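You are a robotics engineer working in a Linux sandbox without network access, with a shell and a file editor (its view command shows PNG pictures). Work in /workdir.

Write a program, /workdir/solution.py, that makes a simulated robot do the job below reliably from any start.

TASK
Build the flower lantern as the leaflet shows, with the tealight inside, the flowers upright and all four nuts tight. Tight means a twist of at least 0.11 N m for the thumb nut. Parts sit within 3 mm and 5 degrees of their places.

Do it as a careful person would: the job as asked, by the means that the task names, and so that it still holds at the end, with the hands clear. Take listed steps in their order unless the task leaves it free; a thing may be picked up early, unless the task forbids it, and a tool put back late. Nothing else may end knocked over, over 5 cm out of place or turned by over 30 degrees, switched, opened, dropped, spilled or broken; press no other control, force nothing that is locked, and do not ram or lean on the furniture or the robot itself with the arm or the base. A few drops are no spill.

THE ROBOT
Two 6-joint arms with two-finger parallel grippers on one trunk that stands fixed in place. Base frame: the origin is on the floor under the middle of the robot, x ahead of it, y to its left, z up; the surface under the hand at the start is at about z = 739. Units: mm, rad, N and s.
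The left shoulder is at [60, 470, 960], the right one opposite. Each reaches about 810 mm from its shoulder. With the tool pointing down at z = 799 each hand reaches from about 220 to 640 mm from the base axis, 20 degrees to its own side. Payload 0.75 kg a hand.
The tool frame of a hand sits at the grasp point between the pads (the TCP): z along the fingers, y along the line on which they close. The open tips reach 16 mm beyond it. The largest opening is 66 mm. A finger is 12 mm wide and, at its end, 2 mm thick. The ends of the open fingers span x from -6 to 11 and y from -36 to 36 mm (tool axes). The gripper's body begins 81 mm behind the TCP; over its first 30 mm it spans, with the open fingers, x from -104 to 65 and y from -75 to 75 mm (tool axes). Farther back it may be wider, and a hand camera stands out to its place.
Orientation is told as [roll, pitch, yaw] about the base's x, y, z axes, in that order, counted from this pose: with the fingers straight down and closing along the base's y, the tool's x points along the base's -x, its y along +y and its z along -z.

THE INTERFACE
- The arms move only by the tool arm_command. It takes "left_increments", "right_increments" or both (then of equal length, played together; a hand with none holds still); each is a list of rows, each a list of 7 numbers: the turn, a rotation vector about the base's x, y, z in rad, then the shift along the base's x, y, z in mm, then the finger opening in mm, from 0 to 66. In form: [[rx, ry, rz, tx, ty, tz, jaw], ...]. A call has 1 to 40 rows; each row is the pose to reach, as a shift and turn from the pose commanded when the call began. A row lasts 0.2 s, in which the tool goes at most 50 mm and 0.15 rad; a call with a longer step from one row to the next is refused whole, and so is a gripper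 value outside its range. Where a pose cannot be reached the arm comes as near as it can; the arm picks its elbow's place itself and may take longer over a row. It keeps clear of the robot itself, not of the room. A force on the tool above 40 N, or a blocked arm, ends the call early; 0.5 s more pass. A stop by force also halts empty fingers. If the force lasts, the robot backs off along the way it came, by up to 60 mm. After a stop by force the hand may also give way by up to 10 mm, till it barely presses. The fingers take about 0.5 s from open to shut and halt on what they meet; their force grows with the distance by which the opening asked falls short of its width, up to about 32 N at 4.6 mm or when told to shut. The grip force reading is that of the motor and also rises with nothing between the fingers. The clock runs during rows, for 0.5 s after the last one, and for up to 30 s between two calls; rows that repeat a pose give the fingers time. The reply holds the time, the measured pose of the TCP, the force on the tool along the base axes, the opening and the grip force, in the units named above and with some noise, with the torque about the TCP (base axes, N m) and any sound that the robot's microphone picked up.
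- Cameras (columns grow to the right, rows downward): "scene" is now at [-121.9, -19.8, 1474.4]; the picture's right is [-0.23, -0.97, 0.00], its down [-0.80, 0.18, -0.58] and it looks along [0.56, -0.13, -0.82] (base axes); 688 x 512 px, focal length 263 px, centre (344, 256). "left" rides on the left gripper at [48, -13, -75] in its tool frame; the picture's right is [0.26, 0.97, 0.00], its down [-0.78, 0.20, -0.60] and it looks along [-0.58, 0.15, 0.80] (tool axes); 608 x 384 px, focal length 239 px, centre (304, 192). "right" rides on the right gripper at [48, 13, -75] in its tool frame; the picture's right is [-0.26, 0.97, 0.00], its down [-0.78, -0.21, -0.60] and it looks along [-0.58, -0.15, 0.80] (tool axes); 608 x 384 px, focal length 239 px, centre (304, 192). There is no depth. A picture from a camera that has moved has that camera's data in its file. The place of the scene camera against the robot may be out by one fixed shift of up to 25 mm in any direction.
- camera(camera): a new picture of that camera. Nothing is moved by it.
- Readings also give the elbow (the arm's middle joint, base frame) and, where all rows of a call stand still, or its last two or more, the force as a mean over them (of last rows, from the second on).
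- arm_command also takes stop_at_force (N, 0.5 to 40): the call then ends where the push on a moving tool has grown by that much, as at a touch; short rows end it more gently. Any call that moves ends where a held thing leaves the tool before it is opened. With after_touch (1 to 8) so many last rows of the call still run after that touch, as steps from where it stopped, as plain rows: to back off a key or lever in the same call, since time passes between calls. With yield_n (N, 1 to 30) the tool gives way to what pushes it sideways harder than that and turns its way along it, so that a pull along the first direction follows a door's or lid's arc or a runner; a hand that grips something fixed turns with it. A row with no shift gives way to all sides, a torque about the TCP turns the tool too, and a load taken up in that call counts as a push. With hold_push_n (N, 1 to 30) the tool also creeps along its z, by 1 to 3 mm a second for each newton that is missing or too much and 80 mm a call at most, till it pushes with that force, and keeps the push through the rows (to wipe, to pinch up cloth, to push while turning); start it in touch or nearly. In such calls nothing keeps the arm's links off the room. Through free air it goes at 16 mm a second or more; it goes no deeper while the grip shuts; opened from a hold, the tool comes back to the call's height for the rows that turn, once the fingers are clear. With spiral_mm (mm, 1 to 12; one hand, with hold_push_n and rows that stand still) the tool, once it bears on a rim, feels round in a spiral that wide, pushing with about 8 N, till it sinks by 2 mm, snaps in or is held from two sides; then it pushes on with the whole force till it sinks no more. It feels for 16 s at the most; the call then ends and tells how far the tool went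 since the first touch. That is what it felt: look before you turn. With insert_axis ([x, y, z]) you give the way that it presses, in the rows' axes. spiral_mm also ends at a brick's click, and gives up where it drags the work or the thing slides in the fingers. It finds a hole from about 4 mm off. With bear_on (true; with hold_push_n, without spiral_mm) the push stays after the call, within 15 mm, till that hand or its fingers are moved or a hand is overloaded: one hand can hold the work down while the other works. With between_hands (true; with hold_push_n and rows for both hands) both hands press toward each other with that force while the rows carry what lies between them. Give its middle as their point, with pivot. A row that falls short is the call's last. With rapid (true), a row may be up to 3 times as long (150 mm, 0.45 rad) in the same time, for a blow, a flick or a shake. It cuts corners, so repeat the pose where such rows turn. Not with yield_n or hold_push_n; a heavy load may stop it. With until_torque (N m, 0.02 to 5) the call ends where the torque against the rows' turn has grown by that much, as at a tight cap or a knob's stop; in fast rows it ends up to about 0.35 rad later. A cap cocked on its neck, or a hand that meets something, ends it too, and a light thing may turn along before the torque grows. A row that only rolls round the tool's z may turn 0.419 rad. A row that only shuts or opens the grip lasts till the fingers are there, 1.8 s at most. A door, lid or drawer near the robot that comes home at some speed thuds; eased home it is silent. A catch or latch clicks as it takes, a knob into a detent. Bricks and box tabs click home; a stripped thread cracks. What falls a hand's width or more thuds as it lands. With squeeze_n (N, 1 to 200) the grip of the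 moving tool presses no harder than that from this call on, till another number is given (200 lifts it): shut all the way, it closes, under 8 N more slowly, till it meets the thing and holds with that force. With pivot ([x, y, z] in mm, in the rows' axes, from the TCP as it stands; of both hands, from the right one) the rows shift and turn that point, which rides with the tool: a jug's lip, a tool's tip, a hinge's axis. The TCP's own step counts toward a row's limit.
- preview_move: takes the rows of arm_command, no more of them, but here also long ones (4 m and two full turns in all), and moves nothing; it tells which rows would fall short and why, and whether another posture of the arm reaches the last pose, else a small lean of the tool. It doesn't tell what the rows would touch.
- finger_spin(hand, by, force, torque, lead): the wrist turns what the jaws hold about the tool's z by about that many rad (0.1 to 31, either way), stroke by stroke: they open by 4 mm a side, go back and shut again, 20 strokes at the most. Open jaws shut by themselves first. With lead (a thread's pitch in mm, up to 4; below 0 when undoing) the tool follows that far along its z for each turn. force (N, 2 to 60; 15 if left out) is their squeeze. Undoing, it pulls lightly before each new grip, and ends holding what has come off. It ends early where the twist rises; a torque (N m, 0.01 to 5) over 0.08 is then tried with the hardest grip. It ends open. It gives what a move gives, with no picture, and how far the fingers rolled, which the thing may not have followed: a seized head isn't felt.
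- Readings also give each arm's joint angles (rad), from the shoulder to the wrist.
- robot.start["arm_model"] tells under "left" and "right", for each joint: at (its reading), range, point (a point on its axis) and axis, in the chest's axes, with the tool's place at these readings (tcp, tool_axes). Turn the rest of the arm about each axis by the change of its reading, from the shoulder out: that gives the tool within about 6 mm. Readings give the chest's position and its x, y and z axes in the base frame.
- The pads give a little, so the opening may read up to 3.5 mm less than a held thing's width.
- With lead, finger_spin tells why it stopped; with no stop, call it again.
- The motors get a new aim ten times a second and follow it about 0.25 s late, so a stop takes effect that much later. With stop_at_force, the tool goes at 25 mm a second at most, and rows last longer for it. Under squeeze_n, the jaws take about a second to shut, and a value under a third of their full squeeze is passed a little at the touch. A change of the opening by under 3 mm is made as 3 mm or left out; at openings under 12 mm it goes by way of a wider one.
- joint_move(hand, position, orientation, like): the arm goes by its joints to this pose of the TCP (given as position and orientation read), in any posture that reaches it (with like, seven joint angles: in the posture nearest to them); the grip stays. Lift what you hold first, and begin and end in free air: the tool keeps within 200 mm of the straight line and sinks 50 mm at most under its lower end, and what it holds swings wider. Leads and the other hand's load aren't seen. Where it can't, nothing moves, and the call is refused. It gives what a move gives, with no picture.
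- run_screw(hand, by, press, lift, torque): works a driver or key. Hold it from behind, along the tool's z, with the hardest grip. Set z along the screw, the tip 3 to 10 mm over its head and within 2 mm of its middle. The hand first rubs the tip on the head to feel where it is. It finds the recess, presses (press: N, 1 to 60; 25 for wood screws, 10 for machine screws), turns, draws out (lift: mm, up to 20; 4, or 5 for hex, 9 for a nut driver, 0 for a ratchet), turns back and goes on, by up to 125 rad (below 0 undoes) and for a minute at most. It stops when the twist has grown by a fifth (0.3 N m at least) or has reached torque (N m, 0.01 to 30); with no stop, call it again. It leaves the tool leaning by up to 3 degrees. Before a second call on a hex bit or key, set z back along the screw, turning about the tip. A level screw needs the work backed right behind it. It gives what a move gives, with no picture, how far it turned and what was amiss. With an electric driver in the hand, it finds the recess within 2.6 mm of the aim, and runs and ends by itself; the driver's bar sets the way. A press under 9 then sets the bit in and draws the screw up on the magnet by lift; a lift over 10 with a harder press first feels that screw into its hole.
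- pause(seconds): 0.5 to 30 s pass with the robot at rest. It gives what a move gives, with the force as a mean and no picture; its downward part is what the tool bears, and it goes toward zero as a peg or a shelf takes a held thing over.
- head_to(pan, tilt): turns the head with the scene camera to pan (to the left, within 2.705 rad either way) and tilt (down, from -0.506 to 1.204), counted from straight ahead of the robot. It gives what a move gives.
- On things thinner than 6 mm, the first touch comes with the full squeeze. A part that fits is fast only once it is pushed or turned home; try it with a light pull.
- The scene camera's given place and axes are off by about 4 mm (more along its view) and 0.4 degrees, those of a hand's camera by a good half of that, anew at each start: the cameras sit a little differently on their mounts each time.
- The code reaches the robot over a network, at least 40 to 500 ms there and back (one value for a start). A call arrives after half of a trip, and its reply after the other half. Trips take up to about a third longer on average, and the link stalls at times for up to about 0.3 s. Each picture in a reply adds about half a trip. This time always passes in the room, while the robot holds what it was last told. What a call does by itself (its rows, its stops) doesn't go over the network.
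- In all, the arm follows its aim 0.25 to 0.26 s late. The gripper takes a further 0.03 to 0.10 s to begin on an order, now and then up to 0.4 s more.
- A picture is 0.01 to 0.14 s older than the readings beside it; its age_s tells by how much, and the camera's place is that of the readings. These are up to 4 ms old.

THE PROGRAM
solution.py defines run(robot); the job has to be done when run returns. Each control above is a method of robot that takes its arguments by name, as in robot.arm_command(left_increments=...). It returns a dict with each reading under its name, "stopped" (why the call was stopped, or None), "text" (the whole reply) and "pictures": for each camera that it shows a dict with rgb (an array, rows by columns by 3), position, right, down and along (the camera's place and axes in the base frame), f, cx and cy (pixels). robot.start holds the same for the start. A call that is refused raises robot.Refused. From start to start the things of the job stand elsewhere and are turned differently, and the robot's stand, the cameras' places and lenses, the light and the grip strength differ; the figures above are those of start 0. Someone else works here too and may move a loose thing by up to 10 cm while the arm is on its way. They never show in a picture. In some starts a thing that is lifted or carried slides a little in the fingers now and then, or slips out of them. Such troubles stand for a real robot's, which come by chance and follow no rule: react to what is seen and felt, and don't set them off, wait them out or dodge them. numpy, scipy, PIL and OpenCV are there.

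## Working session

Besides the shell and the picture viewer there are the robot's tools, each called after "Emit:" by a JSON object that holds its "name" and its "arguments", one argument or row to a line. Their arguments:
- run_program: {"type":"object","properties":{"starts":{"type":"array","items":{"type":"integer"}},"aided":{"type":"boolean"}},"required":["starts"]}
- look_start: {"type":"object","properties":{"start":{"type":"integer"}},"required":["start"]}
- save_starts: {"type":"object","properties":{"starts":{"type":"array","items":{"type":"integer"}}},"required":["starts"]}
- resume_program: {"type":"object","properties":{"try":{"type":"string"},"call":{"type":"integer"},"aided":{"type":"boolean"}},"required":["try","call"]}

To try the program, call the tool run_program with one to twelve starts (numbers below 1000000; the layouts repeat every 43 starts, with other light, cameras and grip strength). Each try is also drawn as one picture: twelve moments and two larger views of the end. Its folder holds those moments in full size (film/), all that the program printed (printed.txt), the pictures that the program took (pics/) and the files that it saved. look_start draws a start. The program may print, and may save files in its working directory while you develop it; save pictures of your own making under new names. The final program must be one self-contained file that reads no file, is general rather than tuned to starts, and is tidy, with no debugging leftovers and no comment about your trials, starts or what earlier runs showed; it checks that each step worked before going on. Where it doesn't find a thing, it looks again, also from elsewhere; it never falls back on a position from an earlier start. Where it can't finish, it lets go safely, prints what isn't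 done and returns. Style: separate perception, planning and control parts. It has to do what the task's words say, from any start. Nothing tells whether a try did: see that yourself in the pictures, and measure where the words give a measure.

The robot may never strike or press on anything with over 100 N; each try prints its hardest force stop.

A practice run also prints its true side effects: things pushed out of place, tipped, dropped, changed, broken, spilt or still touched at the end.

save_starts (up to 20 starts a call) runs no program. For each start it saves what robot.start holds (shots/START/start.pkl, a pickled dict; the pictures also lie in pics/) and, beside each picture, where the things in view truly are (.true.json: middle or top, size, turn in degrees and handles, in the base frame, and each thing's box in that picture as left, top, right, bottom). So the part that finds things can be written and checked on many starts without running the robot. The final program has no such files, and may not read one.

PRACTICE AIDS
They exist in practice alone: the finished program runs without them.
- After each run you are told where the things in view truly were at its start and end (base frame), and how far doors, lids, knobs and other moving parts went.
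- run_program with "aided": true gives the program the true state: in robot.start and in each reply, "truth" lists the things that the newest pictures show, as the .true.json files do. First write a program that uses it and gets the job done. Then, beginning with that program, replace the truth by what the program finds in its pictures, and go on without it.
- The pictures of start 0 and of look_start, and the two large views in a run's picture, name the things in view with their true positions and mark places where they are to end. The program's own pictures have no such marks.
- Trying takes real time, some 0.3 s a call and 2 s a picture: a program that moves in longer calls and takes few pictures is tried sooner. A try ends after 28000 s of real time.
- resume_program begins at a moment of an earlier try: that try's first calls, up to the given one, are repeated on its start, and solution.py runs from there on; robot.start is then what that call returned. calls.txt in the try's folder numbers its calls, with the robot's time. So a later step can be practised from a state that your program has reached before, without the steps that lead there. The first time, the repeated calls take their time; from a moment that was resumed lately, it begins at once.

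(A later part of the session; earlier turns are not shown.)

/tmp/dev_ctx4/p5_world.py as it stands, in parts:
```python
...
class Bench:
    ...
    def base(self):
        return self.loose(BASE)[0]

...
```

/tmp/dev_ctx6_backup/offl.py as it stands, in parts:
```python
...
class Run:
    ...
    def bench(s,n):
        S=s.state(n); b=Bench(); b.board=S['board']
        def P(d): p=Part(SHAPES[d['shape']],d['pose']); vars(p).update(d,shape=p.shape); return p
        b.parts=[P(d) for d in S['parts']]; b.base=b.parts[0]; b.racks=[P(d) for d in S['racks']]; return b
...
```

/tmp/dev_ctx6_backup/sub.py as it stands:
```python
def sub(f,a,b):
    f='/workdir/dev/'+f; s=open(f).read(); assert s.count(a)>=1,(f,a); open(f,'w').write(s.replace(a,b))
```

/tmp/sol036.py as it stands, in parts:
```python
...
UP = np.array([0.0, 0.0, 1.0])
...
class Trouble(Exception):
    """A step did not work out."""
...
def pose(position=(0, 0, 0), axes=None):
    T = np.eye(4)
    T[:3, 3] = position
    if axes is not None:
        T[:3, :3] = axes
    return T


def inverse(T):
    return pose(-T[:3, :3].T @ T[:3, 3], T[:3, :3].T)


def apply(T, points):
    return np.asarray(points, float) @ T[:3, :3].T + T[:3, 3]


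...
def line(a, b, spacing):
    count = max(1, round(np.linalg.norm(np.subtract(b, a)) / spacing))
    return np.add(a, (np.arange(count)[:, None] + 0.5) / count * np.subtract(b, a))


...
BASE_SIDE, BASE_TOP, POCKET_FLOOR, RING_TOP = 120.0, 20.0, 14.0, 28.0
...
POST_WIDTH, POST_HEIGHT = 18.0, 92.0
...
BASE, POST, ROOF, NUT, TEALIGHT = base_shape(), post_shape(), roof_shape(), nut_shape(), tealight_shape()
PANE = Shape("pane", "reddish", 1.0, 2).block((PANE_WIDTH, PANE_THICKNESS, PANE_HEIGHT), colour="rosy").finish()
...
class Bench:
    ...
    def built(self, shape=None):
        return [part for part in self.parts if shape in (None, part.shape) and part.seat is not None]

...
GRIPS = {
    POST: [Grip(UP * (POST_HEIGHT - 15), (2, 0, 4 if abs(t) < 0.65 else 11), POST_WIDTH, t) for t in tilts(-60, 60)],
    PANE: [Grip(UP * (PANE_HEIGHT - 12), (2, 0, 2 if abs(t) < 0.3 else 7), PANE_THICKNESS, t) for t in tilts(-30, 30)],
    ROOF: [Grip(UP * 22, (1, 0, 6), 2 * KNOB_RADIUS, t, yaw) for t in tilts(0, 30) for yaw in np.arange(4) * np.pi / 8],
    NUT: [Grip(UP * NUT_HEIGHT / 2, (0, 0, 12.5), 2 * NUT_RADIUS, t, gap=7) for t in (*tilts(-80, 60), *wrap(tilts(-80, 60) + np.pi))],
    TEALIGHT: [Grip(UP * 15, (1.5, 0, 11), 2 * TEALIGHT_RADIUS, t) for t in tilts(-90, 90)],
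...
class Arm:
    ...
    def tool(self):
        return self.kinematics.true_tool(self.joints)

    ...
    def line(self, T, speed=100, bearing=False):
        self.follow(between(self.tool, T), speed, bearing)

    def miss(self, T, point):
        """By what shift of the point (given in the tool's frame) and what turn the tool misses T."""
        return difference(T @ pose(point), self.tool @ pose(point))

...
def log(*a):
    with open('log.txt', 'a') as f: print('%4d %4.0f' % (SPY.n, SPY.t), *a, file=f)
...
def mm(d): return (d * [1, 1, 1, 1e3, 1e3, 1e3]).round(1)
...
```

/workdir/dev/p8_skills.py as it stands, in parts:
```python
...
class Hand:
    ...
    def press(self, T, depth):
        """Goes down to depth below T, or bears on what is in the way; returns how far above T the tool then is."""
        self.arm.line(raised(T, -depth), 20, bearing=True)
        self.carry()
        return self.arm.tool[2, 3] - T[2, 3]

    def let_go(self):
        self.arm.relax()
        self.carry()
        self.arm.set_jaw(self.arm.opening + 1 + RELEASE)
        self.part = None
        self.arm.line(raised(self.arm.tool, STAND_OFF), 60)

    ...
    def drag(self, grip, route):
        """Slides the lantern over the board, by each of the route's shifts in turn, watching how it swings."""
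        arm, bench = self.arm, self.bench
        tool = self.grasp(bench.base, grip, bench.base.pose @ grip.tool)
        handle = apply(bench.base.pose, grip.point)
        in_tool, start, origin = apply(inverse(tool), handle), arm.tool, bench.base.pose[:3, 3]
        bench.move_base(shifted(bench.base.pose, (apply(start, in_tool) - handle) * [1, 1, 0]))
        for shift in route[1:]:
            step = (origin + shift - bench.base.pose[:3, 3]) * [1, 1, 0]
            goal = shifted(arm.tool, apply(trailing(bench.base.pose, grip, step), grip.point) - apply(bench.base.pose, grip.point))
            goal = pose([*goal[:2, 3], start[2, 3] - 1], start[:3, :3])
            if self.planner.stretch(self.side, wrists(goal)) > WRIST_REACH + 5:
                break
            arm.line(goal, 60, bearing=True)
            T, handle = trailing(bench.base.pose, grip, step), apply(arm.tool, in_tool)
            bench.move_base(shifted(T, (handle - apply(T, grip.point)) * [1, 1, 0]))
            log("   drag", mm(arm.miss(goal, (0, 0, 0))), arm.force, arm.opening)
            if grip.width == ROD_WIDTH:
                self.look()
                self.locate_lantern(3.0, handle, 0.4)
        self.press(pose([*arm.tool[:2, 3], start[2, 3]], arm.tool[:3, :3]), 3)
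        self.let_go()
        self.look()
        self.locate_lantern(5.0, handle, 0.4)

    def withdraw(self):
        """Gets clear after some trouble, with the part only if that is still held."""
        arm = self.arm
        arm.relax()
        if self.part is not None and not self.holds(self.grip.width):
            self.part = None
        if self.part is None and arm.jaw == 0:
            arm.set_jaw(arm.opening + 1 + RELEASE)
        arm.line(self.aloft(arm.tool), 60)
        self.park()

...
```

```bash
cd /workdir; cat dev/p4_fit.py; sed -n 1,203p dev/p2_shapes.py
```

```text
# ======================================================================================
# Perception: fitting a shape to the edges in pictures
# ======================================================================================

HUE_STRESSED = 2 * np.eye(3) - np.ones((3, 3)) / 3  # so that shadows count for less


def spread_of(shift, turn):
    """Covariance of a pose from the deviations along and about the three axes."""
    return np.diag(np.r_[np.broadcast_to(shift, 3), np.broadcast_to(turn, 3)] ** 2.0)


def carried(spread, lever):
    """The covariance of a pose whose origin lies by lever from that of the given one."""
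    transfer = np.eye(6)
    transfer[:3, 3:] = np.cross(np.eye(3), lever).T
    return transfer @ spread @ transfer.T


class Fit:
    """A fitted pose and its covariance; support is the share of the expected edges that was
    found, and seen is their length in pixels."""

    def __init__(self, T, spread, support=0.0, seen=0.0):
        self.pose, self.spread, self.support, self.seen = T, spread, support, seen


def sample(image, pixels, interpolation=cv2.INTER_LINEAR):
    pixels = pixels.astype(np.float32)
    return cv2.remap(image, pixels[..., 0], pixels[..., 1], interpolation, borderMode=cv2.BORDER_REPLICATE)


def expected_edges(shape, T, view, others, held):
    """Where the view should show edges of the shape at T (in the tool's frame if it is held):
    pixels, normals, colours, whether they are outline, lengths, and slopes by a step of T."""
    frame = view.tool if held else np.eye(4)
    world = frame @ T
    eye = apply(inverse(world), view.eye)
    points, along, outward, colours = shape.outline(eye)
    pixels, depth = view.project(apply(world, points))
    keep = (depth > 30) & (sample(view.free, pixels[None], cv2.INTER_NEAREST)[0] > 0)
    keep[keep] = ~shape.hides(points[keep], eye)
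    for other in others:
        if keep.any():
            into = inverse(other.pose)
            keep[keep] = ~other.shape.hides(apply(into @ world, points[keep]), apply(into, view.eye))
    points, along, outward, colours, pixels, depth = (a[keep] for a in (points, along, outward, colours, pixels, depth))
    way = view.project(apply(world, points + along))[0] - pixels
    normals = unit(way) @ [[0, 1], [-1, 0]]
    aside = ((view.project(apply(world, points + outward))[0] - pixels) * normals).sum(1)
    normals[aside < 0] *= -1
    slant = -(normals * (pixels - view.centre)).sum(1) / view.f
    by_shift = np.c_[normals, slant] * (view.f / depth)[:, None] @ view.camera[:3, :3].T @ frame[:3, :3]
    slopes = np.c_[by_shift, np.cross(points @ T[:3, :3].T, by_shift)]
    return pixels, normals, colours, outward.any(1), np.linalg.norm(way, axis=1) * shape.spacing, slopes


def edges_across(view, pixels, normals, colours, is_outline, reach, count):
    """Offsets and strengths of the likeliest edges along each normal."""
    offsets = np.arange(-reach - 1.5, reach + 1.6, 0.5)
    places = pixels[:, None] + offsets[:, None] * normals[:, None]
    along = (normals @ [[0, 1], [-1, 0]])[:, None]
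    image = view.rgb.astype(np.float32)
    profile = sum(sample(image, places + k * along, cv2.INTER_CUBIC) for k in (-0.9, 0, 0.9)) / 3
    change = np.linalg.norm((profile[:, 2:] - profile[:, :-2]) @ HUE_STRESSED, axis=2)
    own = np.zeros(places.shape[:2])
    for colour in np.unique(colours):
        own[colours == colour] = sample(view.colours[colour], places[colours == colour]) / 255
    before, here, after = change[:, 1:-3], change[:, 2:-2], change[:, 3:-1]
    contrast = here / (profile[:, 3:-3].mean(2) + 25)
    inner, outer = own[:, :-6], own[:, 6:]
    plain = (colours == COLOURS.index("any"))[:, None]
    suits = np.where(is_outline[:, None], inner * (1 - 0.5 * outer * ~plain), 0.6 * np.maximum(inner, outer))
    strengths = contrast ** 2 / (contrast ** 2 + 0.15 ** 2) * (0.1 + 0.9 * suits) * ((here >= before) & (here > after))
    strengths *= sample(view.free, places[:, 3:-3], cv2.INTER_NEAREST)
    peaks = offsets[3:-3] + 0.25 * (before - after) / np.minimum(before - 2 * here + after, -1e-6)
    best = np.argsort(-strengths, axis=1)[:, :count]
    return np.take_along_axis(peaks, best, 1), np.take_along_axis(strengths, best, 1)


def group_edges(members, T, view, others, held):
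    """expected_edges of several parts whose poses are given in the frame T."""
    placed, rows = [Part(member.shape, T @ member.pose) for member in members], []
    for part in placed:
        *row, slopes = expected_edges(part.shape, part.pose, view, [*others, *(p for p in placed if p is not part)], held)
        slopes[:, 3:] += np.cross(part.pose[:3, 3] - T[:3, 3], slopes[:, :3])
        rows.append((*row, slopes))
    return [np.concatenate(column) for column in zip(*rows)]


def fit_shape(shape, guess, spread, views, others=(), held=False, riders=()):
    """The pose near the guess at which the edges of the shape, and of the parts that ride on it,
    lie best on those in the views.

    A seventh unknown, by how many pixels outlines seem too wide, is fitted along.
    """
    members = [Part(shape, np.eye(4)), *riders]
    prior = np.zeros((7, 7))
    prior[:6, :6], prior[6, 6] = spread + 1e-10 * np.eye(6), 0.2 ** 2
    firmness, T = np.linalg.inv(prior), guess
    for wide in (True, False, False):
        rows = []
        for view in views:
            pixels, normals, colours, is_outline, lengths, slopes = group_edges(members, T, view, others, held)
            if len(pixels) >= 8:
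                doubt = np.sqrt(np.percentile((slopes @ spread * slopes).sum(1), 90))
                reach = np.clip(round(2.5 * doubt), 3, 28) if wide else 3
                lengths = np.minimum(lengths, 3.0)
                rows.append((np.c_[slopes, is_outline], lengths, lengths / max(6.0, lengths.sum() / 80), np.full(len(pixels), reach),
                             *edges_across(view, pixels, normals, colours, is_outline, reach, 5 if wide else 3)))
        if not rows:
            return Fit(guess, spread)
        slopes, lengths, weights, reach, peaks, strengths = (np.concatenate(column) for column in zip(*rows))
        back = np.r_[difference(guess, T), 0]
        steps, blurs = np.zeros((1, 7)), (0.9, 0.7, 0.6, 0.6)

        def matches(blur):
            misses = peaks.astype(np.float32) - (steps @ slopes.T).astype(np.float32)[..., None]
            return strengths.astype(np.float32) * np.exp(-0.5 * np.minimum((misses / np.float32(blur)) ** 2, 50))

        def best(blur, count):
            gain = np.log1p(matches(blur).max(2) / 0.2) @ weights
            return steps[np.argsort(0.5 * ((steps - back) @ firmness * (steps - back)).sum(1) - gain)[:count]]

        if wide:
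            blur = max(1.0, np.median(reach) / 6)
            draws = np.random.default_rng(0).normal(size=(int(np.clip(4e5 / len(peaks), 60, 40 * np.median(reach))), 7))
            steps = np.vstack([steps, 1.2 * draws @ np.linalg.cholesky(prior).T])
            steps, blurs = best(blur, 10), np.geomspace(blur, 0.7, 8)
        for blur in blurs:
            shares = matches(blur)
            shares = shares / (shares.sum(2, keepdims=True) + 0.15) * (weights / (0.6 * blur) ** 2)[:, None]
            normal = (slopes.T * shares.sum(2)[:, None]) @ slopes + firmness
            steps = np.linalg.solve(normal, ((shares * peaks).sum(2) @ slopes + firmness @ back)[..., None])[..., 0]
        steps = best(0.7, 1)
        T = moved(T, steps[0, :6])
    found = np.minimum(matches(0.8)[0].max(1) / 0.4, 1)
    counts = lengths * (0.4 + 0.6 * slopes[:, 6])
    return Fit(T, np.linalg.inv(normal[0])[:6, :6], found @ counts / counts.sum(), lengths.sum())


def fit_racked(guess, shift, views, others):
    """Fits a pane that stands on its edge in a rack, where it may lean either way."""
    own = np.kron(np.eye(2), levelled(guess)[:3, :3])
    spread = own @ spread_of([shift, shift / 2, 0.7], [0.025, 0.003, 0.015]) @ own.T
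    guesses = [levelled(guess) @ pose(axes=rot_x(lean)) for lean in (0.075, -0.075, 0)]
    return max((fit_shape(PANE, T, spread, views, others) for T in guesses), key=lambda fit: fit.support)


def fit_nut_on_rod(guess, views, others):
    """Fits a nut on its rod, which the last stroke may have drawn aside."""
    best = Fit(guess, None)
    for shift in np.vstack([np.zeros(3), 4.5 * ring_directions(6)]):
        fit = fit_shape(NUT, shifted(guess, shift), spread_of([1.5, 1.5, 1], [0.002, 0.002, 1e-4]), views, others)
        best = max(best, fit, key=lambda fit: fit.support)
        if best.support > 0.6:
            break
    return best


def fit_held(shape, held, view, pivoted=False):
    """Fits a part in the tool's frame; between the pads it may have slid down, or turned if it was pushed.
    Where that doesn't explain the view, the part is looked for farther off."""
    pads = np.array([2.0, 0.0, 8.0])
    down = unit(-view.tool[2, :3] * [1, 0, 1])

    def search(best, spread, margin, *offsets):
        for turn, aside, slide in itertools.product(*offsets):
            guess = pose(pads + slide * down + [aside, 0, 0], rot_y(turn)) @ pose(-pads) @ held
            fit = fit_shape(shape, guess, carried(spread, guess[:3, 3] - pads), [view], held=True)
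            if best is None or fit.support > best.support + margin:
                best = fit
            if best.support > 0.9:
                break
        return best

    spread = spread_of([0.5, 0.3, 0.5], [0.004, 0.03 if pivoted else 0.003 if shape is NUT else 0.015, 0.02 if shape is ROOF else 0.004])
    spread[:3, :3] += 2.5 ** 2 * np.outer(down, down)
    near = search(None, spread, 0.08, (0, -0.1, 0.1, -0.2, 0.2) if pivoted else (0,), (0,), (0, 6, 12))
    if near.support > (0.72 if shape is PANE else 0.55) or shape is NUT:
        return near
    far = search(None, spread + spread_of([2.5, 0, 1.5], [0, 0.035, 0]), 0.02, (0, -0.1, 0.1), (0, -7, 7), (0, 9, -7))
    return far if far.support > near.support + 0.12 else near


def signs_of_reversal(view, T):
    """Above 0 if the view shows a nut to be the other way up than at T, below 0 if it is that way up,
    and 0 if neither face is seen well. Only the underside, which takes the thread, is countersunk."""
    facing = unit(apply(inverse(T), view.eye) - NUT.middle)[2]
    if abs(facing) < 0.5:
        return 0.0
    centres, image = box(*[np.linspace(-0.6, 0.6, 7)] * 2, (NUT_HEIGHT * (facing > 0),)), view.rgb.astype(np.float32)

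    def rim(radius):
        inner, outer = (sample(image, view.project(apply(T, centres[:, None] + r * ring_directions(32)))[0], cv2.INTER_CUBIC)
                        for r in (radius - 0.3, radius + 0.3))
        return np.median(np.linalg.norm(outer - inner, axis=2), axis=1).max()

    countersunk = (rim(NUT_COUNTERSINK) - rim(NUT_COUNTERSINK + 1.5)) / (rim(NUT_BORE) + 1e-3)
    return np.sign(facing) * (min(countersunk, 1.0) - 0.5)


# ======================================================================================
# The shapes of the kit's parts and of the gripper
# ======================================================================================

COLOURS = ("brown", "rosy", "reddish", "gold", "white", "tan", "flame", "any")


def convex(corners):
    """The planes of the convex body round the corners; inside, plane @ (x, y, z, 1) < 0."""
    return np.unique(ConvexHull(corners).equations.round(6), axis=0)


def box(xs, ys, zs):
    return np.array(list(itertools.product(xs, ys, zs)), float)


def ring_directions(count):
    angles = np.arange(count) * 2 * np.pi / count
    return np.c_[np.cos(angles), np.sin(angles), np.zeros(count)]


def outside_by(planes, points):
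    return (points @ planes[:, :3].T + planes[:, 3]).max(-1)


def line(a, b, spacing):
    count = max(1, round(np.linalg.norm(np.subtract(b, a)) / spacing))
    return np.add(a, (np.arange(count)[:, None] + 0.5) / count * np.subtract(b, a))


class Shape:
    """A rigid thing made of blocks and drums; its origin is the middle of its underside."""

    def __init__(self, name, colour, spacing, turns):
        self.name, self.colour, self.spacing = name, colour, spacing
        self.turns = turns          # how many turns about z leave it the same; 0 for a round thing
        self.solids, self.drums = [], []
        self.edges = np.zeros((0, 13))  # point, direction, the normals of the two faces, colour
        self.skin = np.zeros((0, 3))

    def add_edge(self, points, direction, face, other_face, colour=None):
        columns = np.broadcast_arrays(points, direction, face, other_face)
        index = np.full((len(points), 1), COLOURS.index(colour or self.colour))
        self.edges = np.vstack([self.edges, np.hstack([*columns, index])])

    def block(self, size, foot=(0, 0, 0), colour=None):
        half, axes = np.array(size) / 2, np.eye(3)
        middle = foot + UP * half
        self.solids.append(convex(middle + half * box(*[(-1, 1)] * 3)))
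        for i, s, t in itertools.product(range(3), (-1, 1), (-1, 1)):
            along, face, other = axes[i], s * axes[i - 1], t * axes[i - 2]
            ends = [middle + half * (face + other + end * along) for end in (-1, 1)]
            self.add_edge(line(*ends, self.spacing), along, face, other, colour)
        ticks = [np.linspace(-h, h, int(h / 2.5) + 2) for h in half]
        points = box(*ticks)
        self.skin = np.vstack([self.skin, middle + points[(abs(points) == half).any(1)]])
        return self

    def circle(self, radius, middle, face, outward=1, colour=None):
        out = ring_directions(max(12, round(2 * np.pi * radius / min(self.spacing, 2.0))))
        self.add_edge(middle + radius * out, np.cross(UP, out), face, outward * out if outward else face, colour)
        return self

    def drum(self, radius, height, foot=(0, 0, 0), colour=None, rims=True, solid=True):
        foot, out = np.array(foot, float), ring_directions(16)
        ends = foot, foot + UP * height
        if solid:
            self.solids.append(convex(np.vstack([end + radius * out for end in ends])))
        if rims:
            self.circle(radius, ends[0], -UP, colour=colour).circle(radius, ends[1], UP, colour=colour)
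        self.drums.append((line(*ends, self.spacing), radius, COLOURS.index(colour or self.colour)))
        out = ring_directions(int(radius * 1.3) + 3)
        levels = np.linspace(*ends, int(height / 4) + 2)
        self.skin = np.vstack([self.skin, (levels[:, None] + radius * out).reshape(-1, 3)])
        return self

    def square(self, side, middle):
        for out in ring_directions(4):
            along = np.cross(UP, out)
            ends = [middle + side / 2 * (out + end * along) for end in (-1, 1)]
            self.add_edge(line(*ends, self.spacing), along, UP, UP)
        return self

    def finish(self):
        """Leaves out the edges at which its pieces join."""
        points, across = self.edges[:, :3], 0.2 * (self.edges[:, 6:9] - self.edges[:, 9:12])
        joined = np.zeros(len(points), bool)
        for planes, sign in itertools.product(self.solids, (-1, 1)):
            joined |= outside_by(planes, points + sign * across) < -0.01
        self.edges = self.edges[~joined]
        low, high = self.skin.min(0), self.skin.max(0)
        self.height, self.middle = high[2], (low + high) / 2
        self.radius = np.linalg.norm(self.skin[:, :2], axis=1).max()
        self.bound = np.linalg.norm(self.skin - self.middle, axis=1).max()
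        return self

    def outline(self, eye):
        """The edges that face the eye: points, directions, outward directions (zero within
        the outline) and colours."""
        e = self.edges
        facing = [((eye - e[:, :3]) * e[:, k:k + 3]).sum(1) > 0 for k in (6, 9)]
        outward = (e[:, 6:9] + e[:, 9:12]) * (facing[0] != facing[1])[:, None]
        rows = [np.hstack([e[:, :6], outward, e[:, 12:]])[facing[0] | facing[1]]]
        for middles, radius, colour in self.drums:
            toward = (eye - middles[0]) * [1, 1, 0]
            if np.linalg.norm(toward) > 1.5 * radius:
                for sign in (-1, 1):
                    out = rot_z(sign * np.arccos(radius / np.linalg.norm(toward))) @ unit(toward)
                    rows.append(np.hstack([middles + radius * out, np.tile([*UP, *out, colour], (len(middles), 1))]))
        rows = np.vstack(rows)
        return rows[:, :3], rows[:, 3:6], rows[:, 6:9], rows[:, 9].astype(int)

    def hides(self, points, eye):
        """Which points the shape hides from the eye, both in its own frame."""
        hidden = np.zeros(len(points), bool)
        ways = eye - points
        nearest = np.clip(((self.middle - points) * ways).sum(1) / (ways ** 2).sum(1), 0, 1)
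        near = np.linalg.norm(points + nearest[:, None] * ways - self.middle, axis=1) < self.bound
        if near.any():
            for planes in self.solids:
                rate = ways[near] @ planes[:, :3].T + 1e-9
                meets = -(points[near] @ planes[:, :3].T + planes[:, 3] + 0.3) / rate
                enters = np.where(rate < 0, meets, 0).max(1, initial=0)
                hidden[near] |= enters < np.where(rate > 0, meets, 1).min(1, initial=1)
        return hidden


ROD_PLACES = 40.0 * np.array([[1, 1, 0], [-1, 1, 0], [-1, -1, 0], [1, -1, 0]])
BASE_SIDE, BASE_TOP, POCKET_FLOOR, RING_TOP = 120.0, 20.0, 14.0, 28.0
ROD_WIDTH, ROD_TOP = 4.8, 119.0
POST_WIDTH, POST_HEIGHT = 18.0, 92.0
PANE_WIDTH, PANE_THICKNESS, PANE_HEIGHT = 68.0, 4.0, 85.0
ROOF_SIDE, ROOF_PLATE, KNOB_RADIUS = 112.0, 5.0, 15.0
NUT_RADIUS, NUT_HEIGHT, NUT_BORE, NUT_COUNTERSINK = 10.0, 11.5, 2.75, 3.5
TEALIGHT_RADIUS, TEALIGHT_HEIGHT = 19.0, 19.5
BOARD_SIZE = np.array([300.0, 640.0, 11.0])


def base_shape():
    shape = Shape("base", "brown", 3.0, 4).block((BASE_SIDE, BASE_SIDE, BASE_TOP))
    shape.drum(22.4, RING_TOP - BASE_TOP, UP * BASE_TOP, "gold", rims=False, solid=False)
    shape.circle(22.5, UP * (RING_TOP - 1), UP, 1, "gold").circle(19.9, UP * (RING_TOP - 1), UP, -1, "gold")
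    for place in ROD_PLACES:
        shape.square(20.5, place + UP * BASE_TOP)
        shape.drum(ROD_WIDTH / 2, ROD_TOP - 12 - BASE_TOP, place + UP * BASE_TOP, "any", rims=False)
        shape.drum(ROD_WIDTH / 2, 12, place + UP * (ROD_TOP - 12), "any")
    return shape.finish()


def post_shape():
    shape = Shape("post", "brown", 2.0, 4).block((11, 11, POST_HEIGHT))
    for place in ROD_PLACES:
        shape.block((6.5, 6.5, POST_HEIGHT), np.sign(place) * (POST_WIDTH - 6.6) / 2)
    return shape.circle(3.0, UP * POST_HEIGHT, UP, 0, "any").circle(3.0, 0 * UP, -UP, 0, "any").finish()


def roof_shape():
    shape = Shape("roof", "brown", 3.0, 4).block((ROOF_SIDE, ROOF_SIDE, ROOF_PLATE))
    for place in ROD_PLACES:
        shape.circle(3.6, place + UP * ROOF_PLATE, UP, 0, "any")
    shape.drum(KNOB_RADIUS, 24, UP * 9, rims=False).circle(18, UP * ROOF_PLATE, UP, 0)
    return shape.drum(18, 1, UP * 34).drum(8, 7, UP * 35, rims=False).finish()


def nut_shape():
    shape = Shape("nut", "gold", 1.5, 0).drum(NUT_RADIUS, NUT_HEIGHT - 1.2, 0.6 * UP)
    for level, face in ((0, -UP), (NUT_HEIGHT, UP)):
        shape.circle(NUT_BORE, UP * level, face, 0, "any").circle(NUT_RADIUS - 0.6, UP * level, face, 0)
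    return shape.finish()


def tealight_shape():
    shape = Shape("tealight", "white", 2.0, 0).drum(TEALIGHT_RADIUS, TEALIGHT_HEIGHT)
    return shape.drum(3.5, 12, UP * (TEALIGHT_HEIGHT + 3), "flame", rims=False).finish()


BASE, POST, ROOF, NUT, TEALIGHT = base_shape(), post_shape(), roof_shape(), nut_shape(), tealight_shape()
PANE = Shape("pane", "reddish", 1.0, 2).block((PANE_WIDTH, PANE_THICKNESS, PANE_HEIGHT), colour="rosy").finish()
ROD_TIP = Shape("rod", "white", 0.6, 0).drum(2.3, 5, rims=False).circle(2.3, UP * 5, UP).finish()
BOARD = Shape("board", "tan", 8.0, 2).block(BOARD_SIZE).finish()


@functools.lru_cache
def symmetries(shape, upright=False):
    """The poses at which a shape looks as it does at the origin."""
    count = shape.turns or 24
    turns = [standing(0, 0, 0, k * 2 * np.pi / count) for k in range(count)]
    if shape is POST and not upright:
        turns += [pose(UP * shape.height, rot_x(np.pi)) @ turn for turn in turns]
    return np.array(turns)


# Cuts through a finger: z, the two ends in x, and its inner and outer face from the pad's plane.
FINGER_CUTS = ((16, -1, 6, 0, 2), (0, -8, 11, 1, 11), (-20, -16, 17, 2, 19), (-48, -29, 27, 5, 24), (-75, -22, 22, 5, 24))
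FINGERTIP = 16.0
FULL_OPENING = 66.0


def finger_corners(opening, sign):
    return np.vstack([box((x0, x1), sign * (opening / 2 + np.array([inner, outer])), (z,))
                      for z, x0, x1, inner, outer in FINGER_CUTS])
```

```bash
cd /workdir; grep -n "DRAG\|drag \|TROUBLE\|BUILD\|SHIFT\|at seat\|put " runs/036_start37/log.txt | cut -c1-170 | head -80; cat runs/036_start37/watch.txt | head -30
```

```text
22:  62   85 BUILD tealight (370.4 208.8 748.6 yaw 0.0 tilt 0.7) seat 0 left 5
43:  86  143    at seat tealight 0 [ 0.8 -0.3  0.5  4.2 -0.4  0. ] 0.88 295
45:  86  143 BUILD post (564.4 362.0 748.9 yaw 1.3 tilt 0.4) seat 3 left 30
73: 118  184    at seat post 3 [ 0.1  0.1  0.   0.9 -1.9 -0.7] 0.94 772
75: 118  184 BUILD post (565.7 289.9 748.5 yaw 90.6 tilt 0.3) seat 0 left 25
103: 147  219    at seat post 0 [-0.5  0.1  0.4  0.3  0.7 -1.7] 0.93 764
105: 147  219 BUILD post (489.5 361.1 748.6 yaw 90.7 tilt 0.4) seat 2 left 15
133: 182  261    at seat post 2 [ -0.7  -0.2   0.9  -1.    0.8 -20.5] 0.91 653
135: 182  261 BUILD post (490.6 288.8 748.3 yaw 90.5 tilt 0.4) seat 1 left 5
163: 215  299    at seat post 1 [-1.3 -0.1  1.6 -2.8  1.5  8.3] 0.91 510
165: 215  299 SHIFT nut (316.5 -36.4 744.5 yaw -0.1 tilt 48.0) -> (353.7 -275.8 738.4 yaw 0.8 tilt 0.0) right -50 5.4
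176: 229  328    put 0.5 [-4.9 -4.3 12.8]
180: 233  332 SHIFT nut (458.6 -123.7 748.9 yaw -0.0 tilt 0.5) -> (533.7 -273.1 738.4 yaw 0.8 tilt 0.0) right 0 6.3
191: 247  358    put 0.5 [1.6 0.6 7.9]
195: 251  361 SHIFT nut (461.3 -187.4 749.2 yaw 0.0 tilt 1.1) -> (488.7 -273.8 738.4 yaw 0.8 tilt 0.0) right 0 7.3
206: 264  386    put -0.0 [-2.2 -0.2 12.8]
210: 268  390 SHIFT nut (357.3 17.8 749.0 yaw -0.0 tilt 0.8) -> (398.7 -275.1 738.4 yaw 0.8 tilt 0.0) right 5 8.2
221: 281  412    put -0.2 [-5.8 -4.5 11.4]
225: 285  416 DRAG (501.3 85.2 747.3 yaw -22.5 tilt 0.2) [-100. -220.    0.] 14 of 14 right [-40. -40.  85.] 30
230: 292  428    drag [-4.   1.4 -2.8 -3.6  1.5  5.3] [ 9.  10.  -2.3] 17.2
231: 293  429    drag [-5.4  1.5 -3.3 -5.4  2.1  7.4] [ 8.9  8.5 -1.5] 17.2
232: 294  431    drag [ -3.   -0.1  -4.  -12.1   5.9   4.5] [ 7.1  8.2 -0.9] 17.2
233: 295  433    drag [ -2.4  -0.4  -4.6 -14.6   9.6   1.3] [ 7.   8.  -1.3] 17.2
234: 296  434    drag [  1.   -4.   -6.  -15.6   9.2  -2.9] [ 2.   7.5 -0.9] 17.2
235: 297  436    drag [ -3.   -1.5  -5.7 -14.1   9.4   0.8] [ 6.3  7.3 -0.3] 17.2
236: 298  437    drag [  0.6  -3.7  -5.9 -13.6   9.4  -0.9] [ 3.6  6.8 -0.8] 17.2
237: 299  439    drag [  1.1  -3.1  -6.2 -10.7   9.6  -1.9] [4.4 7.9 0.4] 17.2
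238: 300  440    drag [  1.4  -3.8  -6.  -13.6  10.7  -1.9] [ 4.3  7.3 -0.3] 17.2
239: 301  442    drag [  0.2  -3.4  -5.9 -13.5  10.4  -1.9] [ 2.7  5.6 -1.9] 17.2
240: 302  443    drag [ -0.2  -3.7  -6.1 -16.3  15.1  -1.9] [ 4.6  7.5 -0.5] 17.2
241: 303  444    drag [-0.5 -3.3 -5.9 -9.3 13.  -3.3] [ 4.8  7.1 -1.2] 17.2
242: 304  446    drag [ 0.8 -2.5 -5.8 -8.1 11.7 -4.7] [ 4.6  6.5 -0.7] 17.2
251: 309  451 TROUBLE <run_path>.Trouble: the lantern is not where it was ['work', 'step', 'step', 'move_lantern', 'drag', 'locate_lantern']
265: 368  536 DRAG (370.3 -100.1 747.9 yaw 24.1 tilt 0.2) [20.  0.  0.] 2 of 2 right [ 40. -40.  85.] 0
270: 380  561    drag [ 3.4 -2.5 -0.8  0.1 -5.1 -5.4] [-10.9  -5.9   2.3] 17.2
274: 385  567 BUILD pane (542.8 -199.3 749.0 yaw 0.8 tilt 3.2) seat 3 right 5
299: 415  605    at seat pane 3 [ 0.4  0.   0.8  1.9 -2.3 -0.7] 0.96 334
301: 415  605 BUILD pane (541.8 -143.3 748.9 yaw 0.8 tilt 3.2) seat 1 right 10
397: 519  733 TROUBLE <run_path>.Trouble: the pane jams ['work', 'step', 'step', 'build', 'lower']
406: 578  819 TROUBLE <run_path>.Trouble: the pane can't be put down as it is held ['work', 'step', 'step', 'go_on_with', 'set_down', 'put']
415: 636  907 TROUBLE <run_path>.Trouble: the pane can't be put down as it is held ['work', 'step', 'step', 'go_on_with', 'set_down', 'put']
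424: 694  994 TROUBLE <run_path>.Trouble: the pane can't be put down as it is held ['work', 'step', 'step', 'go_on_with', 'set_down', 'put']
74 131 ight 28.0 1
75 133 ight 16.0 1
77 134 ight 14.0 1
79 136 ight 11.0 1
81 138 ight 5.0 1
82 139 ight 3.0 1
109 175 post@-90 19.0 1
110 176 post@-90 13.0 1
112 178 post@-45 10.0 1
113 179 post@-45 0.0 1
115 181 base 2.0 1
137 209 post@-90 0.0 0
137 209 post@0 18.0 1
138 210 post@0 12.0 1
140 212 post@0 8.0 1
142 214 post@0 1.0 1
170 249 post@-135 19.0 1
171 250 post@-135 11.0 1
173 252 post@-135 9.0 1
176 254 post@-180 9.0 1
177 256 post@-135 0.0 0
204 288 post@135 17.0 1
205 290 post@135 13.0 1
207 292 post@135 8.0 1
209 293 post@90 8.0 1
210 295 post@-180 0.0 0
210 295 post@90 0.0 0
213 297 post@135 0.0 0
292 428 post@-180 2.0 1
294 431 post@-135 3.0 1
```

```bash
cd /workdir; cat > /tmp/e1.py <<'EOF'
from dev.sub import sub
sub('p8_skills.py', '''        in_tool, start, origin = apply(inverse(tool), handle), arm.tool, bench.base.pose[:3, 3]
''', '''        in_tool, start, origin, sink = apply(inverse(tool), handle), arm.tool, bench.base.pose[:3, 3], 1.5
''')
sub('p8_skills.py', '''            goal = pose([*goal[:2, 3], start[2, 3] - 1], start[:3, :3])
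''', '''            goal = pose([*goal[:2, 3], start[2, 3] - sink], start[:3, :3])
''')
sub('p8_skills.py', '''            arm.line(goal, 60, bearing=True)
            T, handle''', '''            arm.line(goal, 60, bearing=True)
            sink = np.clip(sink + arm.tool[2, 3] - start[2, 3] - 0.4, 1, 8)  # the pull makes the soft arm ride up
            T, handle''')
sub('p8_skills.py', '''            log("   drag", mm(arm.miss(goal, (0, 0, 0))), arm.force, arm.opening)
''', '''            log("   drag", mm(arm.miss(goal, (0, 0, 0))), arm.force, arm.opening, "rise %.1f sink %.1f" % (arm.tool[2, 3] - start[2, 3], sink))
''')
sub('p8_skills.py', '''        self.press(pose([*arm.tool[:2, 3], start[2, 3]], arm.tool[:3, :3]), 3)
        self.let_go()
''', '''        left = self.press(pose([*arm.tool[:2, 3], start[2, 3]], arm.tool[:3, :3]), 4)
        log("   dragged %.1f" % left)
        if left > 3.8 and grip.width == POST_WIDTH and not bench.built(PANE):
            self.keep_post(grip)
            raise Trouble("the post by which the lantern was dragged has left its pocket")
        self.let_go()
''')
sub('p8_skills.py', '''    def withdraw(self):''', '''    def keep_post(self, handle):
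        """From now on, counts the post that served as a handle as a part that is held."""
        self.part = min(self.bench.built(POST), key=lambda post: np.linalg.norm(post.middle - self.arm.tool[:3, 3]))
        self.grip = min(GRIPS[POST], key=lambda grip: abs(grip.tilt - handle.tilt))
        self.part.seat, self.held = None, raised_along(self.grip.held, self.grip.point[2] + POCKET_FLOOR - handle.point[2])

    def withdraw(self):'''.replace("raised_along(self.grip.held, self.grip.point[2] + POCKET_FLOOR - handle.point[2])", "self.grip.held @ pose(UP * (POCKET_FLOOR + self.grip.point[2] - handle.point[2]))"))
EOF
python3 /tmp/e1.py; cat dev/sub.py
for s in 31 40 38 41 152 153 39; do echo "== $s"; grep -n "TROUBLE" runs/036_start$s/log.txt | cut -c1-200; done
```

```text
def sub(f,a,b):
    f='/workdir/dev/'+f; s=open(f).read(); assert s.count(a)>=1,(f,a); open(f,'w').write(s.replace(a,b))
== 31
212: 265  438 TROUBLE <run_path>.Trouble: the nut is not where it was ['work', 'step', 'step', 'move_lantern', '<genexpr>', 'shift', 'take', 'grasp', 'locate']
== 40
36:  64  131 TROUBLE <run_path>.Trouble: the nut is not where it was ['work', 'step', 'step', 'move_lantern', '<genexpr>', 'shift', 'take', 'grasp', 'locate']
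== 38
81: 108  172 TROUBLE <run_path>.Trouble: the tealight is not where it was ['work', 'step', 'step', 'shift', 'take', 'grasp', 'locate']
== 41
555: 678  888 TROUBLE <run_path>.Trouble: the grip missed the nut ['work', 'step', 'step', 'take', 'grasp', 'shut_on']
== 152
474: 566  910 TROUBLE <run_path>.Trouble: the grip missed the nut ['work', 'step', 'step', 'shift', 'take', 'grasp', 'shut_on']
== 153
60:  92  153 TROUBLE <run_path>.Trouble: the lantern is not where it was ['work', 'step', 'step', 'move_lantern', 'drag', 'locate_lantern']
416: 533  736 TROUBLE <run_path>.Trouble: the grip missed the nut ['work', 'step', 'step', 'take', 'grasp', 'shut_on']
== 39
582: 686  884 TROUBLE <run_path>.Trouble: the left arm was stopped: stopped in row 4 (left hand): the held thing left the tool; the commanded pose is now the measured one ['work', 'step', 'step', 'bui
```

```bash
cd /workdir; p(){ echo "== $1"; sed -n "$2,$3p" runs/036_start$1/log.txt | cut -c1-165; }; p 31 207 222; p 40 31 44; p 38 76 90; p 41 548 566; p 152 466 484; p 153 48 68;  p 153 409 424
```

```text
== 31
 262  426    at seat post 2 [ 0.7 -0.3 -0.2 -1.6 -5.  15.4] 0.86 779
 262  426 sites 13.0 [(403, -123), (403, -123), (403, -123)]
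 262  426 SHIFT nut (398.6 -166.5 751.1 yaw -0.0 tilt 2.0) -> (400.3 -305.8 751.2 yaw 0.5 tilt 0.0) right -5 3.4
 265  438    locate nut (399.2 -167.0 751.1 yaw -0.0 tilt 0.0) [  0.6  -0.5   0.   -9.6 -33.3  -0. ] 0.00 299
 265  438         true [350.0, -223.0, 756.0] 39.0 0 mine-true [49.2 56.   0.8]
 265  438 TROUBLE <run_path>.Trouble: the nut is not where it was ['work', 'step', 'step', 'move_lantern', '<genexpr>', 'shift', 'take', 'grasp', 'locate']
 324  537    lantern (402.5 -42.9 750.2 yaw 17.9 tilt 0.2) [-0.8  0.1 -1.1  4.7 -4.2 10.5] 0.76 10532
 324  537    roof 0.00 (378.3 126.6 770.7 yaw 41.5 tilt 0.5) 0.88 4221
 324  537    pane 0.00 (544.2 -185.5 793.0 yaw 0.7 tilt 3.5) 0.92 1426
 324  537    pane 0.00 (545.3 -297.8 793.2 yaw 0.4 tilt 3.1) 0.90 1552
 324  537    pane 0.00 (546.0 -353.7 792.9 yaw 0.6 tilt 3.1) 0.88 1457
 324  537    pane 0.00 (544.6 -241.4 793.3 yaw 0.6 tilt 3.4) 0.88 1405
 324  537    nut 0.00 (481.5 -303.8 756.3 yaw -0.0 tilt 1.2) 0.98 883
 324  537    nut 0.00 (356.3 -373.6 756.0 yaw 0.0 tilt 0.6) 0.93 809
 324  537    nut 0.00 (619.9 -190.7 757.2 yaw -0.0 tilt 1.0) 0.90 616
 324  537    nut 0.00 (398.8 -166.5 756.8 yaw -0.0 tilt 2.0) 0.00 0
== 40
  62   97    tealight 0.00 (552.0 355.6 765.4 yaw 0.2 tilt 27.2) 0.85 698
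  62   97 sites 14.2 [(359, -17), (359, -17), (359, -17), (359, -17), (359, -17)]
  62   97 SHIFT nut (336.8 67.0 753.6 yaw 0.0 tilt 0.8) -> (296.3 161.6 752.0 yaw -1.1 tilt 0.0) left 0 2.4
  64  131    locate nut (334.6 66.9 753.6 yaw 0.0 tilt 0.0) [ -2.2  -0.1  -0.  -12.8   4.3  -0. ] 0.02 326
  64  131         true [363.0, 117.0, 756.0] 68.0 0 mine-true [-28.4 -50.1   3.3]
  64  131 TROUBLE <run_path>.Trouble: the nut is not where it was ['work', 'step', 'step', 'move_lantern', '<genexpr>', 'shift', 'take', 'grasp', 'locate']
 123  226    lantern (478.6 22.8 752.5 yaw -1.0 tilt 0.1) [-0.1  0.2  0.3 -0.8 -0.5 -1.8] 0.86 6714
 123  226    roof 0.00 (333.0 268.9 774.4 yaw 68.4 tilt 0.1) 0.91 4428
 123  226    post 0.00 (458.4 297.7 798.8 yaw 89.1 tilt 0.4) 0.86 2729
 123  226    post 0.00 (533.6 296.9 798.4 yaw 89.0 tilt 0.2) 0.84 2935
 123  226    post 0.00 (532.4 224.6 798.0 yaw -0.8 tilt 0.2) 0.83 2985
 123  226    post 0.00 (457.3 225.8 798.2 yaw 89.5 tilt 0.3) 0.78 2653
 123  226    pane 0.00 (494.3 -208.8 794.1 yaw -1.0 tilt 2.2) 0.93 1541
 123  226    pane 0.00 (495.5 -152.6 793.5 yaw -0.9 tilt 2.3) 0.93 1601
== 38
 105  161         true [348.0, -55.0, 809.0] -171.0 0 mine-true [-5.2 -0.7 -6. ]
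 105  161 sites 4.9 [(343, -56), (343, -56), (343, -56), (343, -56), (343, -56)]
 105  161 SHIFT tealight (496.2 21.0 746.4 yaw 0.0 tilt 0.9) -> (300.6 214.9 746.1 yaw -0.1 tilt 0.0) left 15 3.7
 108  172    locate tealight (497.4 21.7 746.4 yaw 0.0 tilt 0.0) [ 1.2  0.7 -0.   8.4 13.5  0. ] 0.01 331
 108  172         true [489.0, 79.0, 769.0] 32.0 0 mine-true [  8.5 -57.3  -5.4]
 108  172 TROUBLE <run_path>.Trouble: the tealight is not where it was ['work', 'step', 'step', 'shift', 'take', 'grasp', 'locate']
 167  253    lantern (343.0 -55.6 745.3 yaw 9.5 tilt 0.1) [-0.1  0.3  1.8  2.1  3.1  3.7] 0.79 6928
 167  253    roof 0.00 (288.3 117.4 766.8 yaw 5.9 tilt 0.4) 0.81 4666
 167  253    post 0.00 (520.9 204.2 791.2 yaw 89.9 tilt 0.3) 0.64 2760
 167  253    post 0.00 (520.7 132.0 790.9 yaw 88.7 tilt 0.2) 0.71 2906
 167  253    post 0.00 (445.1 132.2 791.4 yaw -0.3 tilt 0.1) 0.67 3068
 167  253    post 0.00 (445.5 204.3 791.6 yaw 88.8 tilt 0.2) 0.63 2373
 167  253    pane 0.00 (489.9 -190.1 788.2 yaw 0.2 tilt 2.2) 0.92 1428
 167  253    pane 0.00 (489.7 -302.3 787.7 yaw -0.3 tilt 2.1) 0.88 1541
 167  253    pane 0.00 (489.8 -246.1 787.6 yaw -0.0 tilt 2.3) 0.86 1424
== 41
 671  872         true [358.0, -45.0, 809.0] -146.0 0 mine-true [4.6 1.2 4.1]
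 671  872 sites 0.0 [(363, -44)]
 671  872 BUILD nut (404.9 -173.8 754.7 yaw -0.0 tilt 2.3) seat 2 right 0
 674  883    locate nut (404.8 -174.1 754.4 yaw -0.0 tilt 0.1) [ -0.2  -0.3  -0.3 -37.9 -10.    0. ] 0.95 299
 674  883         true [399.0, -176.0, 756.0] -13.0 0 mine-true [5.8 1.9 4.2]
 677  887    at grip [-0.  -0.5  0.  -1.2  2.8  1. ]
 678  888    width 0.0
 678  888 TROUBLE <run_path>.Trouble: the grip missed the nut ['work', 'step', 'step', 'take', 'grasp', 'shut_on']
 738  970    lantern (363.2 -43.6 754.1 yaw -55.2 tilt 0.3) [ 0.2  0.   0.5 -5.9  1.5  1.1] 0.88 8100
 738  970    nut 0.00 (295.6 -239.7 759.9 yaw 45.4 tilt 1.3) 0.94 833
 738  970    nut 0.00 (404.8 -174.1 760.2 yaw -0.0 tilt 0.1) 0.00 0
 738  970    nut 0.00 (339.8 -172.7 760.3 yaw 0.0 tilt 1.2) 0.78 655
 738  970 sites 0.0 [(363, -44)]
 738  970 BUILD nut (295.6 -239.6 754.2 yaw 45.4 tilt 1.3) seat 2 right 0
 740  982    locate nut (295.9 -239.4 753.4 yaw 45.4 tilt 0.0) [  0.2   0.2  -0.8 -22.5   2.5  -0.1] 0.90 298
 740  982         true [289.0, -241.0, 756.0] 158.0 0 mine-true [6.9 1.6 3.2]
 744  986    at grip [-0.1 -0.2  0.8 -1.6  4.1  9.3]
 745  988    width 16.8
 746  988    gripped [-1.5 -0.1 -0.1 -0.1  3.5  0.3] 0.94 162
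== 152
 561  896    lantern (327.0 -8.6 749.8 yaw 21.6 tilt 0.1) [  0.5   1.7  -0.5  -1.4   3.3 -53.4] 0.81 856
 561  896         true [332.0, -9.0, 810.0] -68.0 0 mine-true [-5.   0.4 -0.7]
 561  896 sites 6.9 [(327, -9)]
 561  896 SHIFT nut (216.3 -113.3 746.6 yaw -0.0 tilt 50.3) -> (310.1 175.0 749.3 yaw -0.1 tilt 0.0) right -70 9.3
 563  905    locate nut (214.5 -113.3 745.2 yaw -0.8 tilt 43.5) [ -1.8   0.1  -1.4   0.6 118.7 -17.6] 0.60 300
 563  905         true [216.0, -113.0, 750.0] 85.0 39 mine-true [-5.5  0.  -0.6]
 565  909    at grip [-10.3  -1.7 -16.9 -37.3  23.2 -10.8]
 566  910    width 0.0
 566  910 TROUBLE <run_path>.Trouble: the grip missed the nut ['work', 'step', 'step', 'shift', 'take', 'grasp', 'shut_on']
 626 1011    lantern (327.8 -4.1 750.3 yaw 21.2 tilt 0.2) [ 0.8  4.6  0.5  1.3  2.5 -5.6] 0.75 7952
 626 1011    nut 0.00 (533.0 -252.0 748.8 yaw 3.5 tilt 84.3) 0.68 724
 626 1011    nut 0.00 (532.4 -296.8 749.4 yaw 6.8 tilt 83.7) 0.61 618
 626 1011    nut 0.00 (211.0 -112.4 748.9 yaw -0.6 tilt 48.7) 0.61 790
 626 1011    nut 0.00 (532.4 -296.8 749.3 yaw 6.3 tilt 84.0) 0.61 619
 626 1011    nut 0.00 (210.9 -112.4 748.9 yaw -0.0 tilt 47.7) 0.61 792
 626 1011    nut 0.00 (516.9 -296.6 760.7 yaw 1.0 tilt 55.0) 0.33 645
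 626 1011    nut 0.00 (197.9 -8.2 870.8 yaw -0.1 tilt 6.7) 0.14 730
 626 1011    nut 0.00 (488.3 30.5 747.5 yaw 0.0 tilt 6.0) 0.07 766
 626 1011    nut 0.00 (469.7 31.8 755.1 yaw 0.0 tilt 0.0) 0.00 0
== 153
  82  143         true [460.0, -2.0, 810.0] -14.0 0 mine-true [ 6.9 -6.4 -5. ]
  89  150    at grip [-0.2  0.3 -1.  -8.6 -7.1  1.1]
  90  152    width 3.8
  91  153    drag [-3.7 -2.3 -0.5 -0.5  3.6 -6.5] [ 7.8 -6.4  0.5] 3.8
  92  153    lantern (447.4 -10.1 745.2 yaw -0.3 tilt 0.1) [ -3.4  -4.1  -0.3  -0.7  -1.1 -98.3] 0.28 512
  92  153    lantern (444.0 -12.3 745.9 yaw -4.4 tilt 0.2) [  -6.8   -6.3    0.4   -1.2    2.7 -170.2] 0.33 500
  92  153    lantern (454.3 -1.2 745.5 yaw 11.1 tilt 0.0) [  3.5   4.8  -0.1  -0.5   0.5 100.7] 0.19 569
  92  153    lantern (443.1 -14.1 744.8 yaw -6.0 tilt 0.3) [  -7.7   -8.    -0.7   -4.5   -0.7 -198.5] 0.37 496
  92  153    lantern (458.4 3.6 745.6 yaw 17.6 tilt 0.0) [  7.6   9.6   0.1  -0.2   0.1 213.9] 0.17 591
  92  153    lantern (434.2 -19.9 744.8 yaw -17.1 tilt 0.1) [ -16.6  -13.9   -0.7   -1.1   -0.5 -391.9] 0.19 551
  92  153    lantern (459.8 11.1 745.6 yaw 24.5 tilt 0.0) [  9.   17.1   0.1   0.2  -0.1 334.4] 0.15 666
  92  153         true [437.0, -7.0, 810.0] -4.0 0 mine-true [ 6.1 -6.8 -5.7]
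  92  153 TROUBLE <run_path>.Trouble: the lantern is not where it was ['work', 'step', 'step', 'move_lantern', 'drag', 'locate_lantern']
 152  237    lantern (443.0 -12.0 746.1 yaw -4.2 tilt 0.1) [  -7.8   -6.     0.6    1.5   -0.1 -165.7] 0.85 6743
 152  237    roof 0.00 (352.2 284.0 766.8 yaw 16.0 tilt 0.1) 0.82 4578
 152  237    post 0.00 (460.8 299.9 792.0 yaw 89.3 tilt 0.3) 0.77 2660
 152  237    post 0.00 (534.9 226.8 792.1 yaw 89.4 tilt 0.5) 0.72 2900
 152  237    post 0.00 (535.9 298.6 792.0 yaw 88.9 tilt 0.3) 0.79 2710
 152  237    post 0.00 (459.5 227.5 792.1 yaw 89.4 tilt 0.1) 0.72 2721
 152  237    pane 0.00 (500.3 -152.3 790.0 yaw -0.6 tilt 2.2) 0.93 1689
 152  237    pane 0.00 (499.8 -208.1 789.8 yaw -0.5 tilt 2.0) 0.94 1512
== 153
 524  721    at seat roof 0 [-0.   0.   0.2 -1.2 -1.1 -0.1] 0.72 666
 524  721 sites 3.6 [(363, -74)]
 524  721 BUILD nut (429.0 -252.5 748.0 yaw -0.0 tilt 1.1) seat 1 right 0
 527  730    locate nut (429.0 -252.8 748.3 yaw -0.0 tilt 0.1) [ -0.1  -0.3   0.3 -13.6 -11.8   0. ] 0.93 306
 527  730         true [426.0, -247.0, 756.0] -17.0 0 mine-true [ 3.  -5.8 -2. ]
 532  735    at grip [ 0.1 -0.3  0.9  0.7  0.2  1.9]
 533  736    width 0.0
 533  736 TROUBLE <run_path>.Trouble: the grip missed the nut ['work', 'step', 'step', 'take', 'grasp', 'shut_on']
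 593  819    lantern (361.6 -72.5 747.7 yaw -42.9 tilt 0.4) [-1.   1.2  0.8  6.   7.6 -4.9] 0.91 7359
 593  819    nut 0.00 (429.0 -252.8 754.0 yaw -0.0 tilt 0.1) 0.00 0
 593  819    nut 0.00 (296.5 -226.4 753.6 yaw 44.2 tilt 0.3) 0.93 818
 593  819    nut 0.00 (608.8 -280.1 743.1 yaw -0.0 tilt 0.6) 0.82 674
 593  819    nut 0.00 (579.5 -44.2 752.6 yaw 0.0 tilt 2.4) 0.84 846
 593  819    nut 0.00 (473.9 -226.9 752.8 yaw 0.0 tilt 0.9) 0.93 898
 593  819 sites 3.6 [(362, -73)]
 593  819 BUILD nut (296.5 -226.4 747.8 yaw 44.2 tilt 0.3) seat 1 right 0
```

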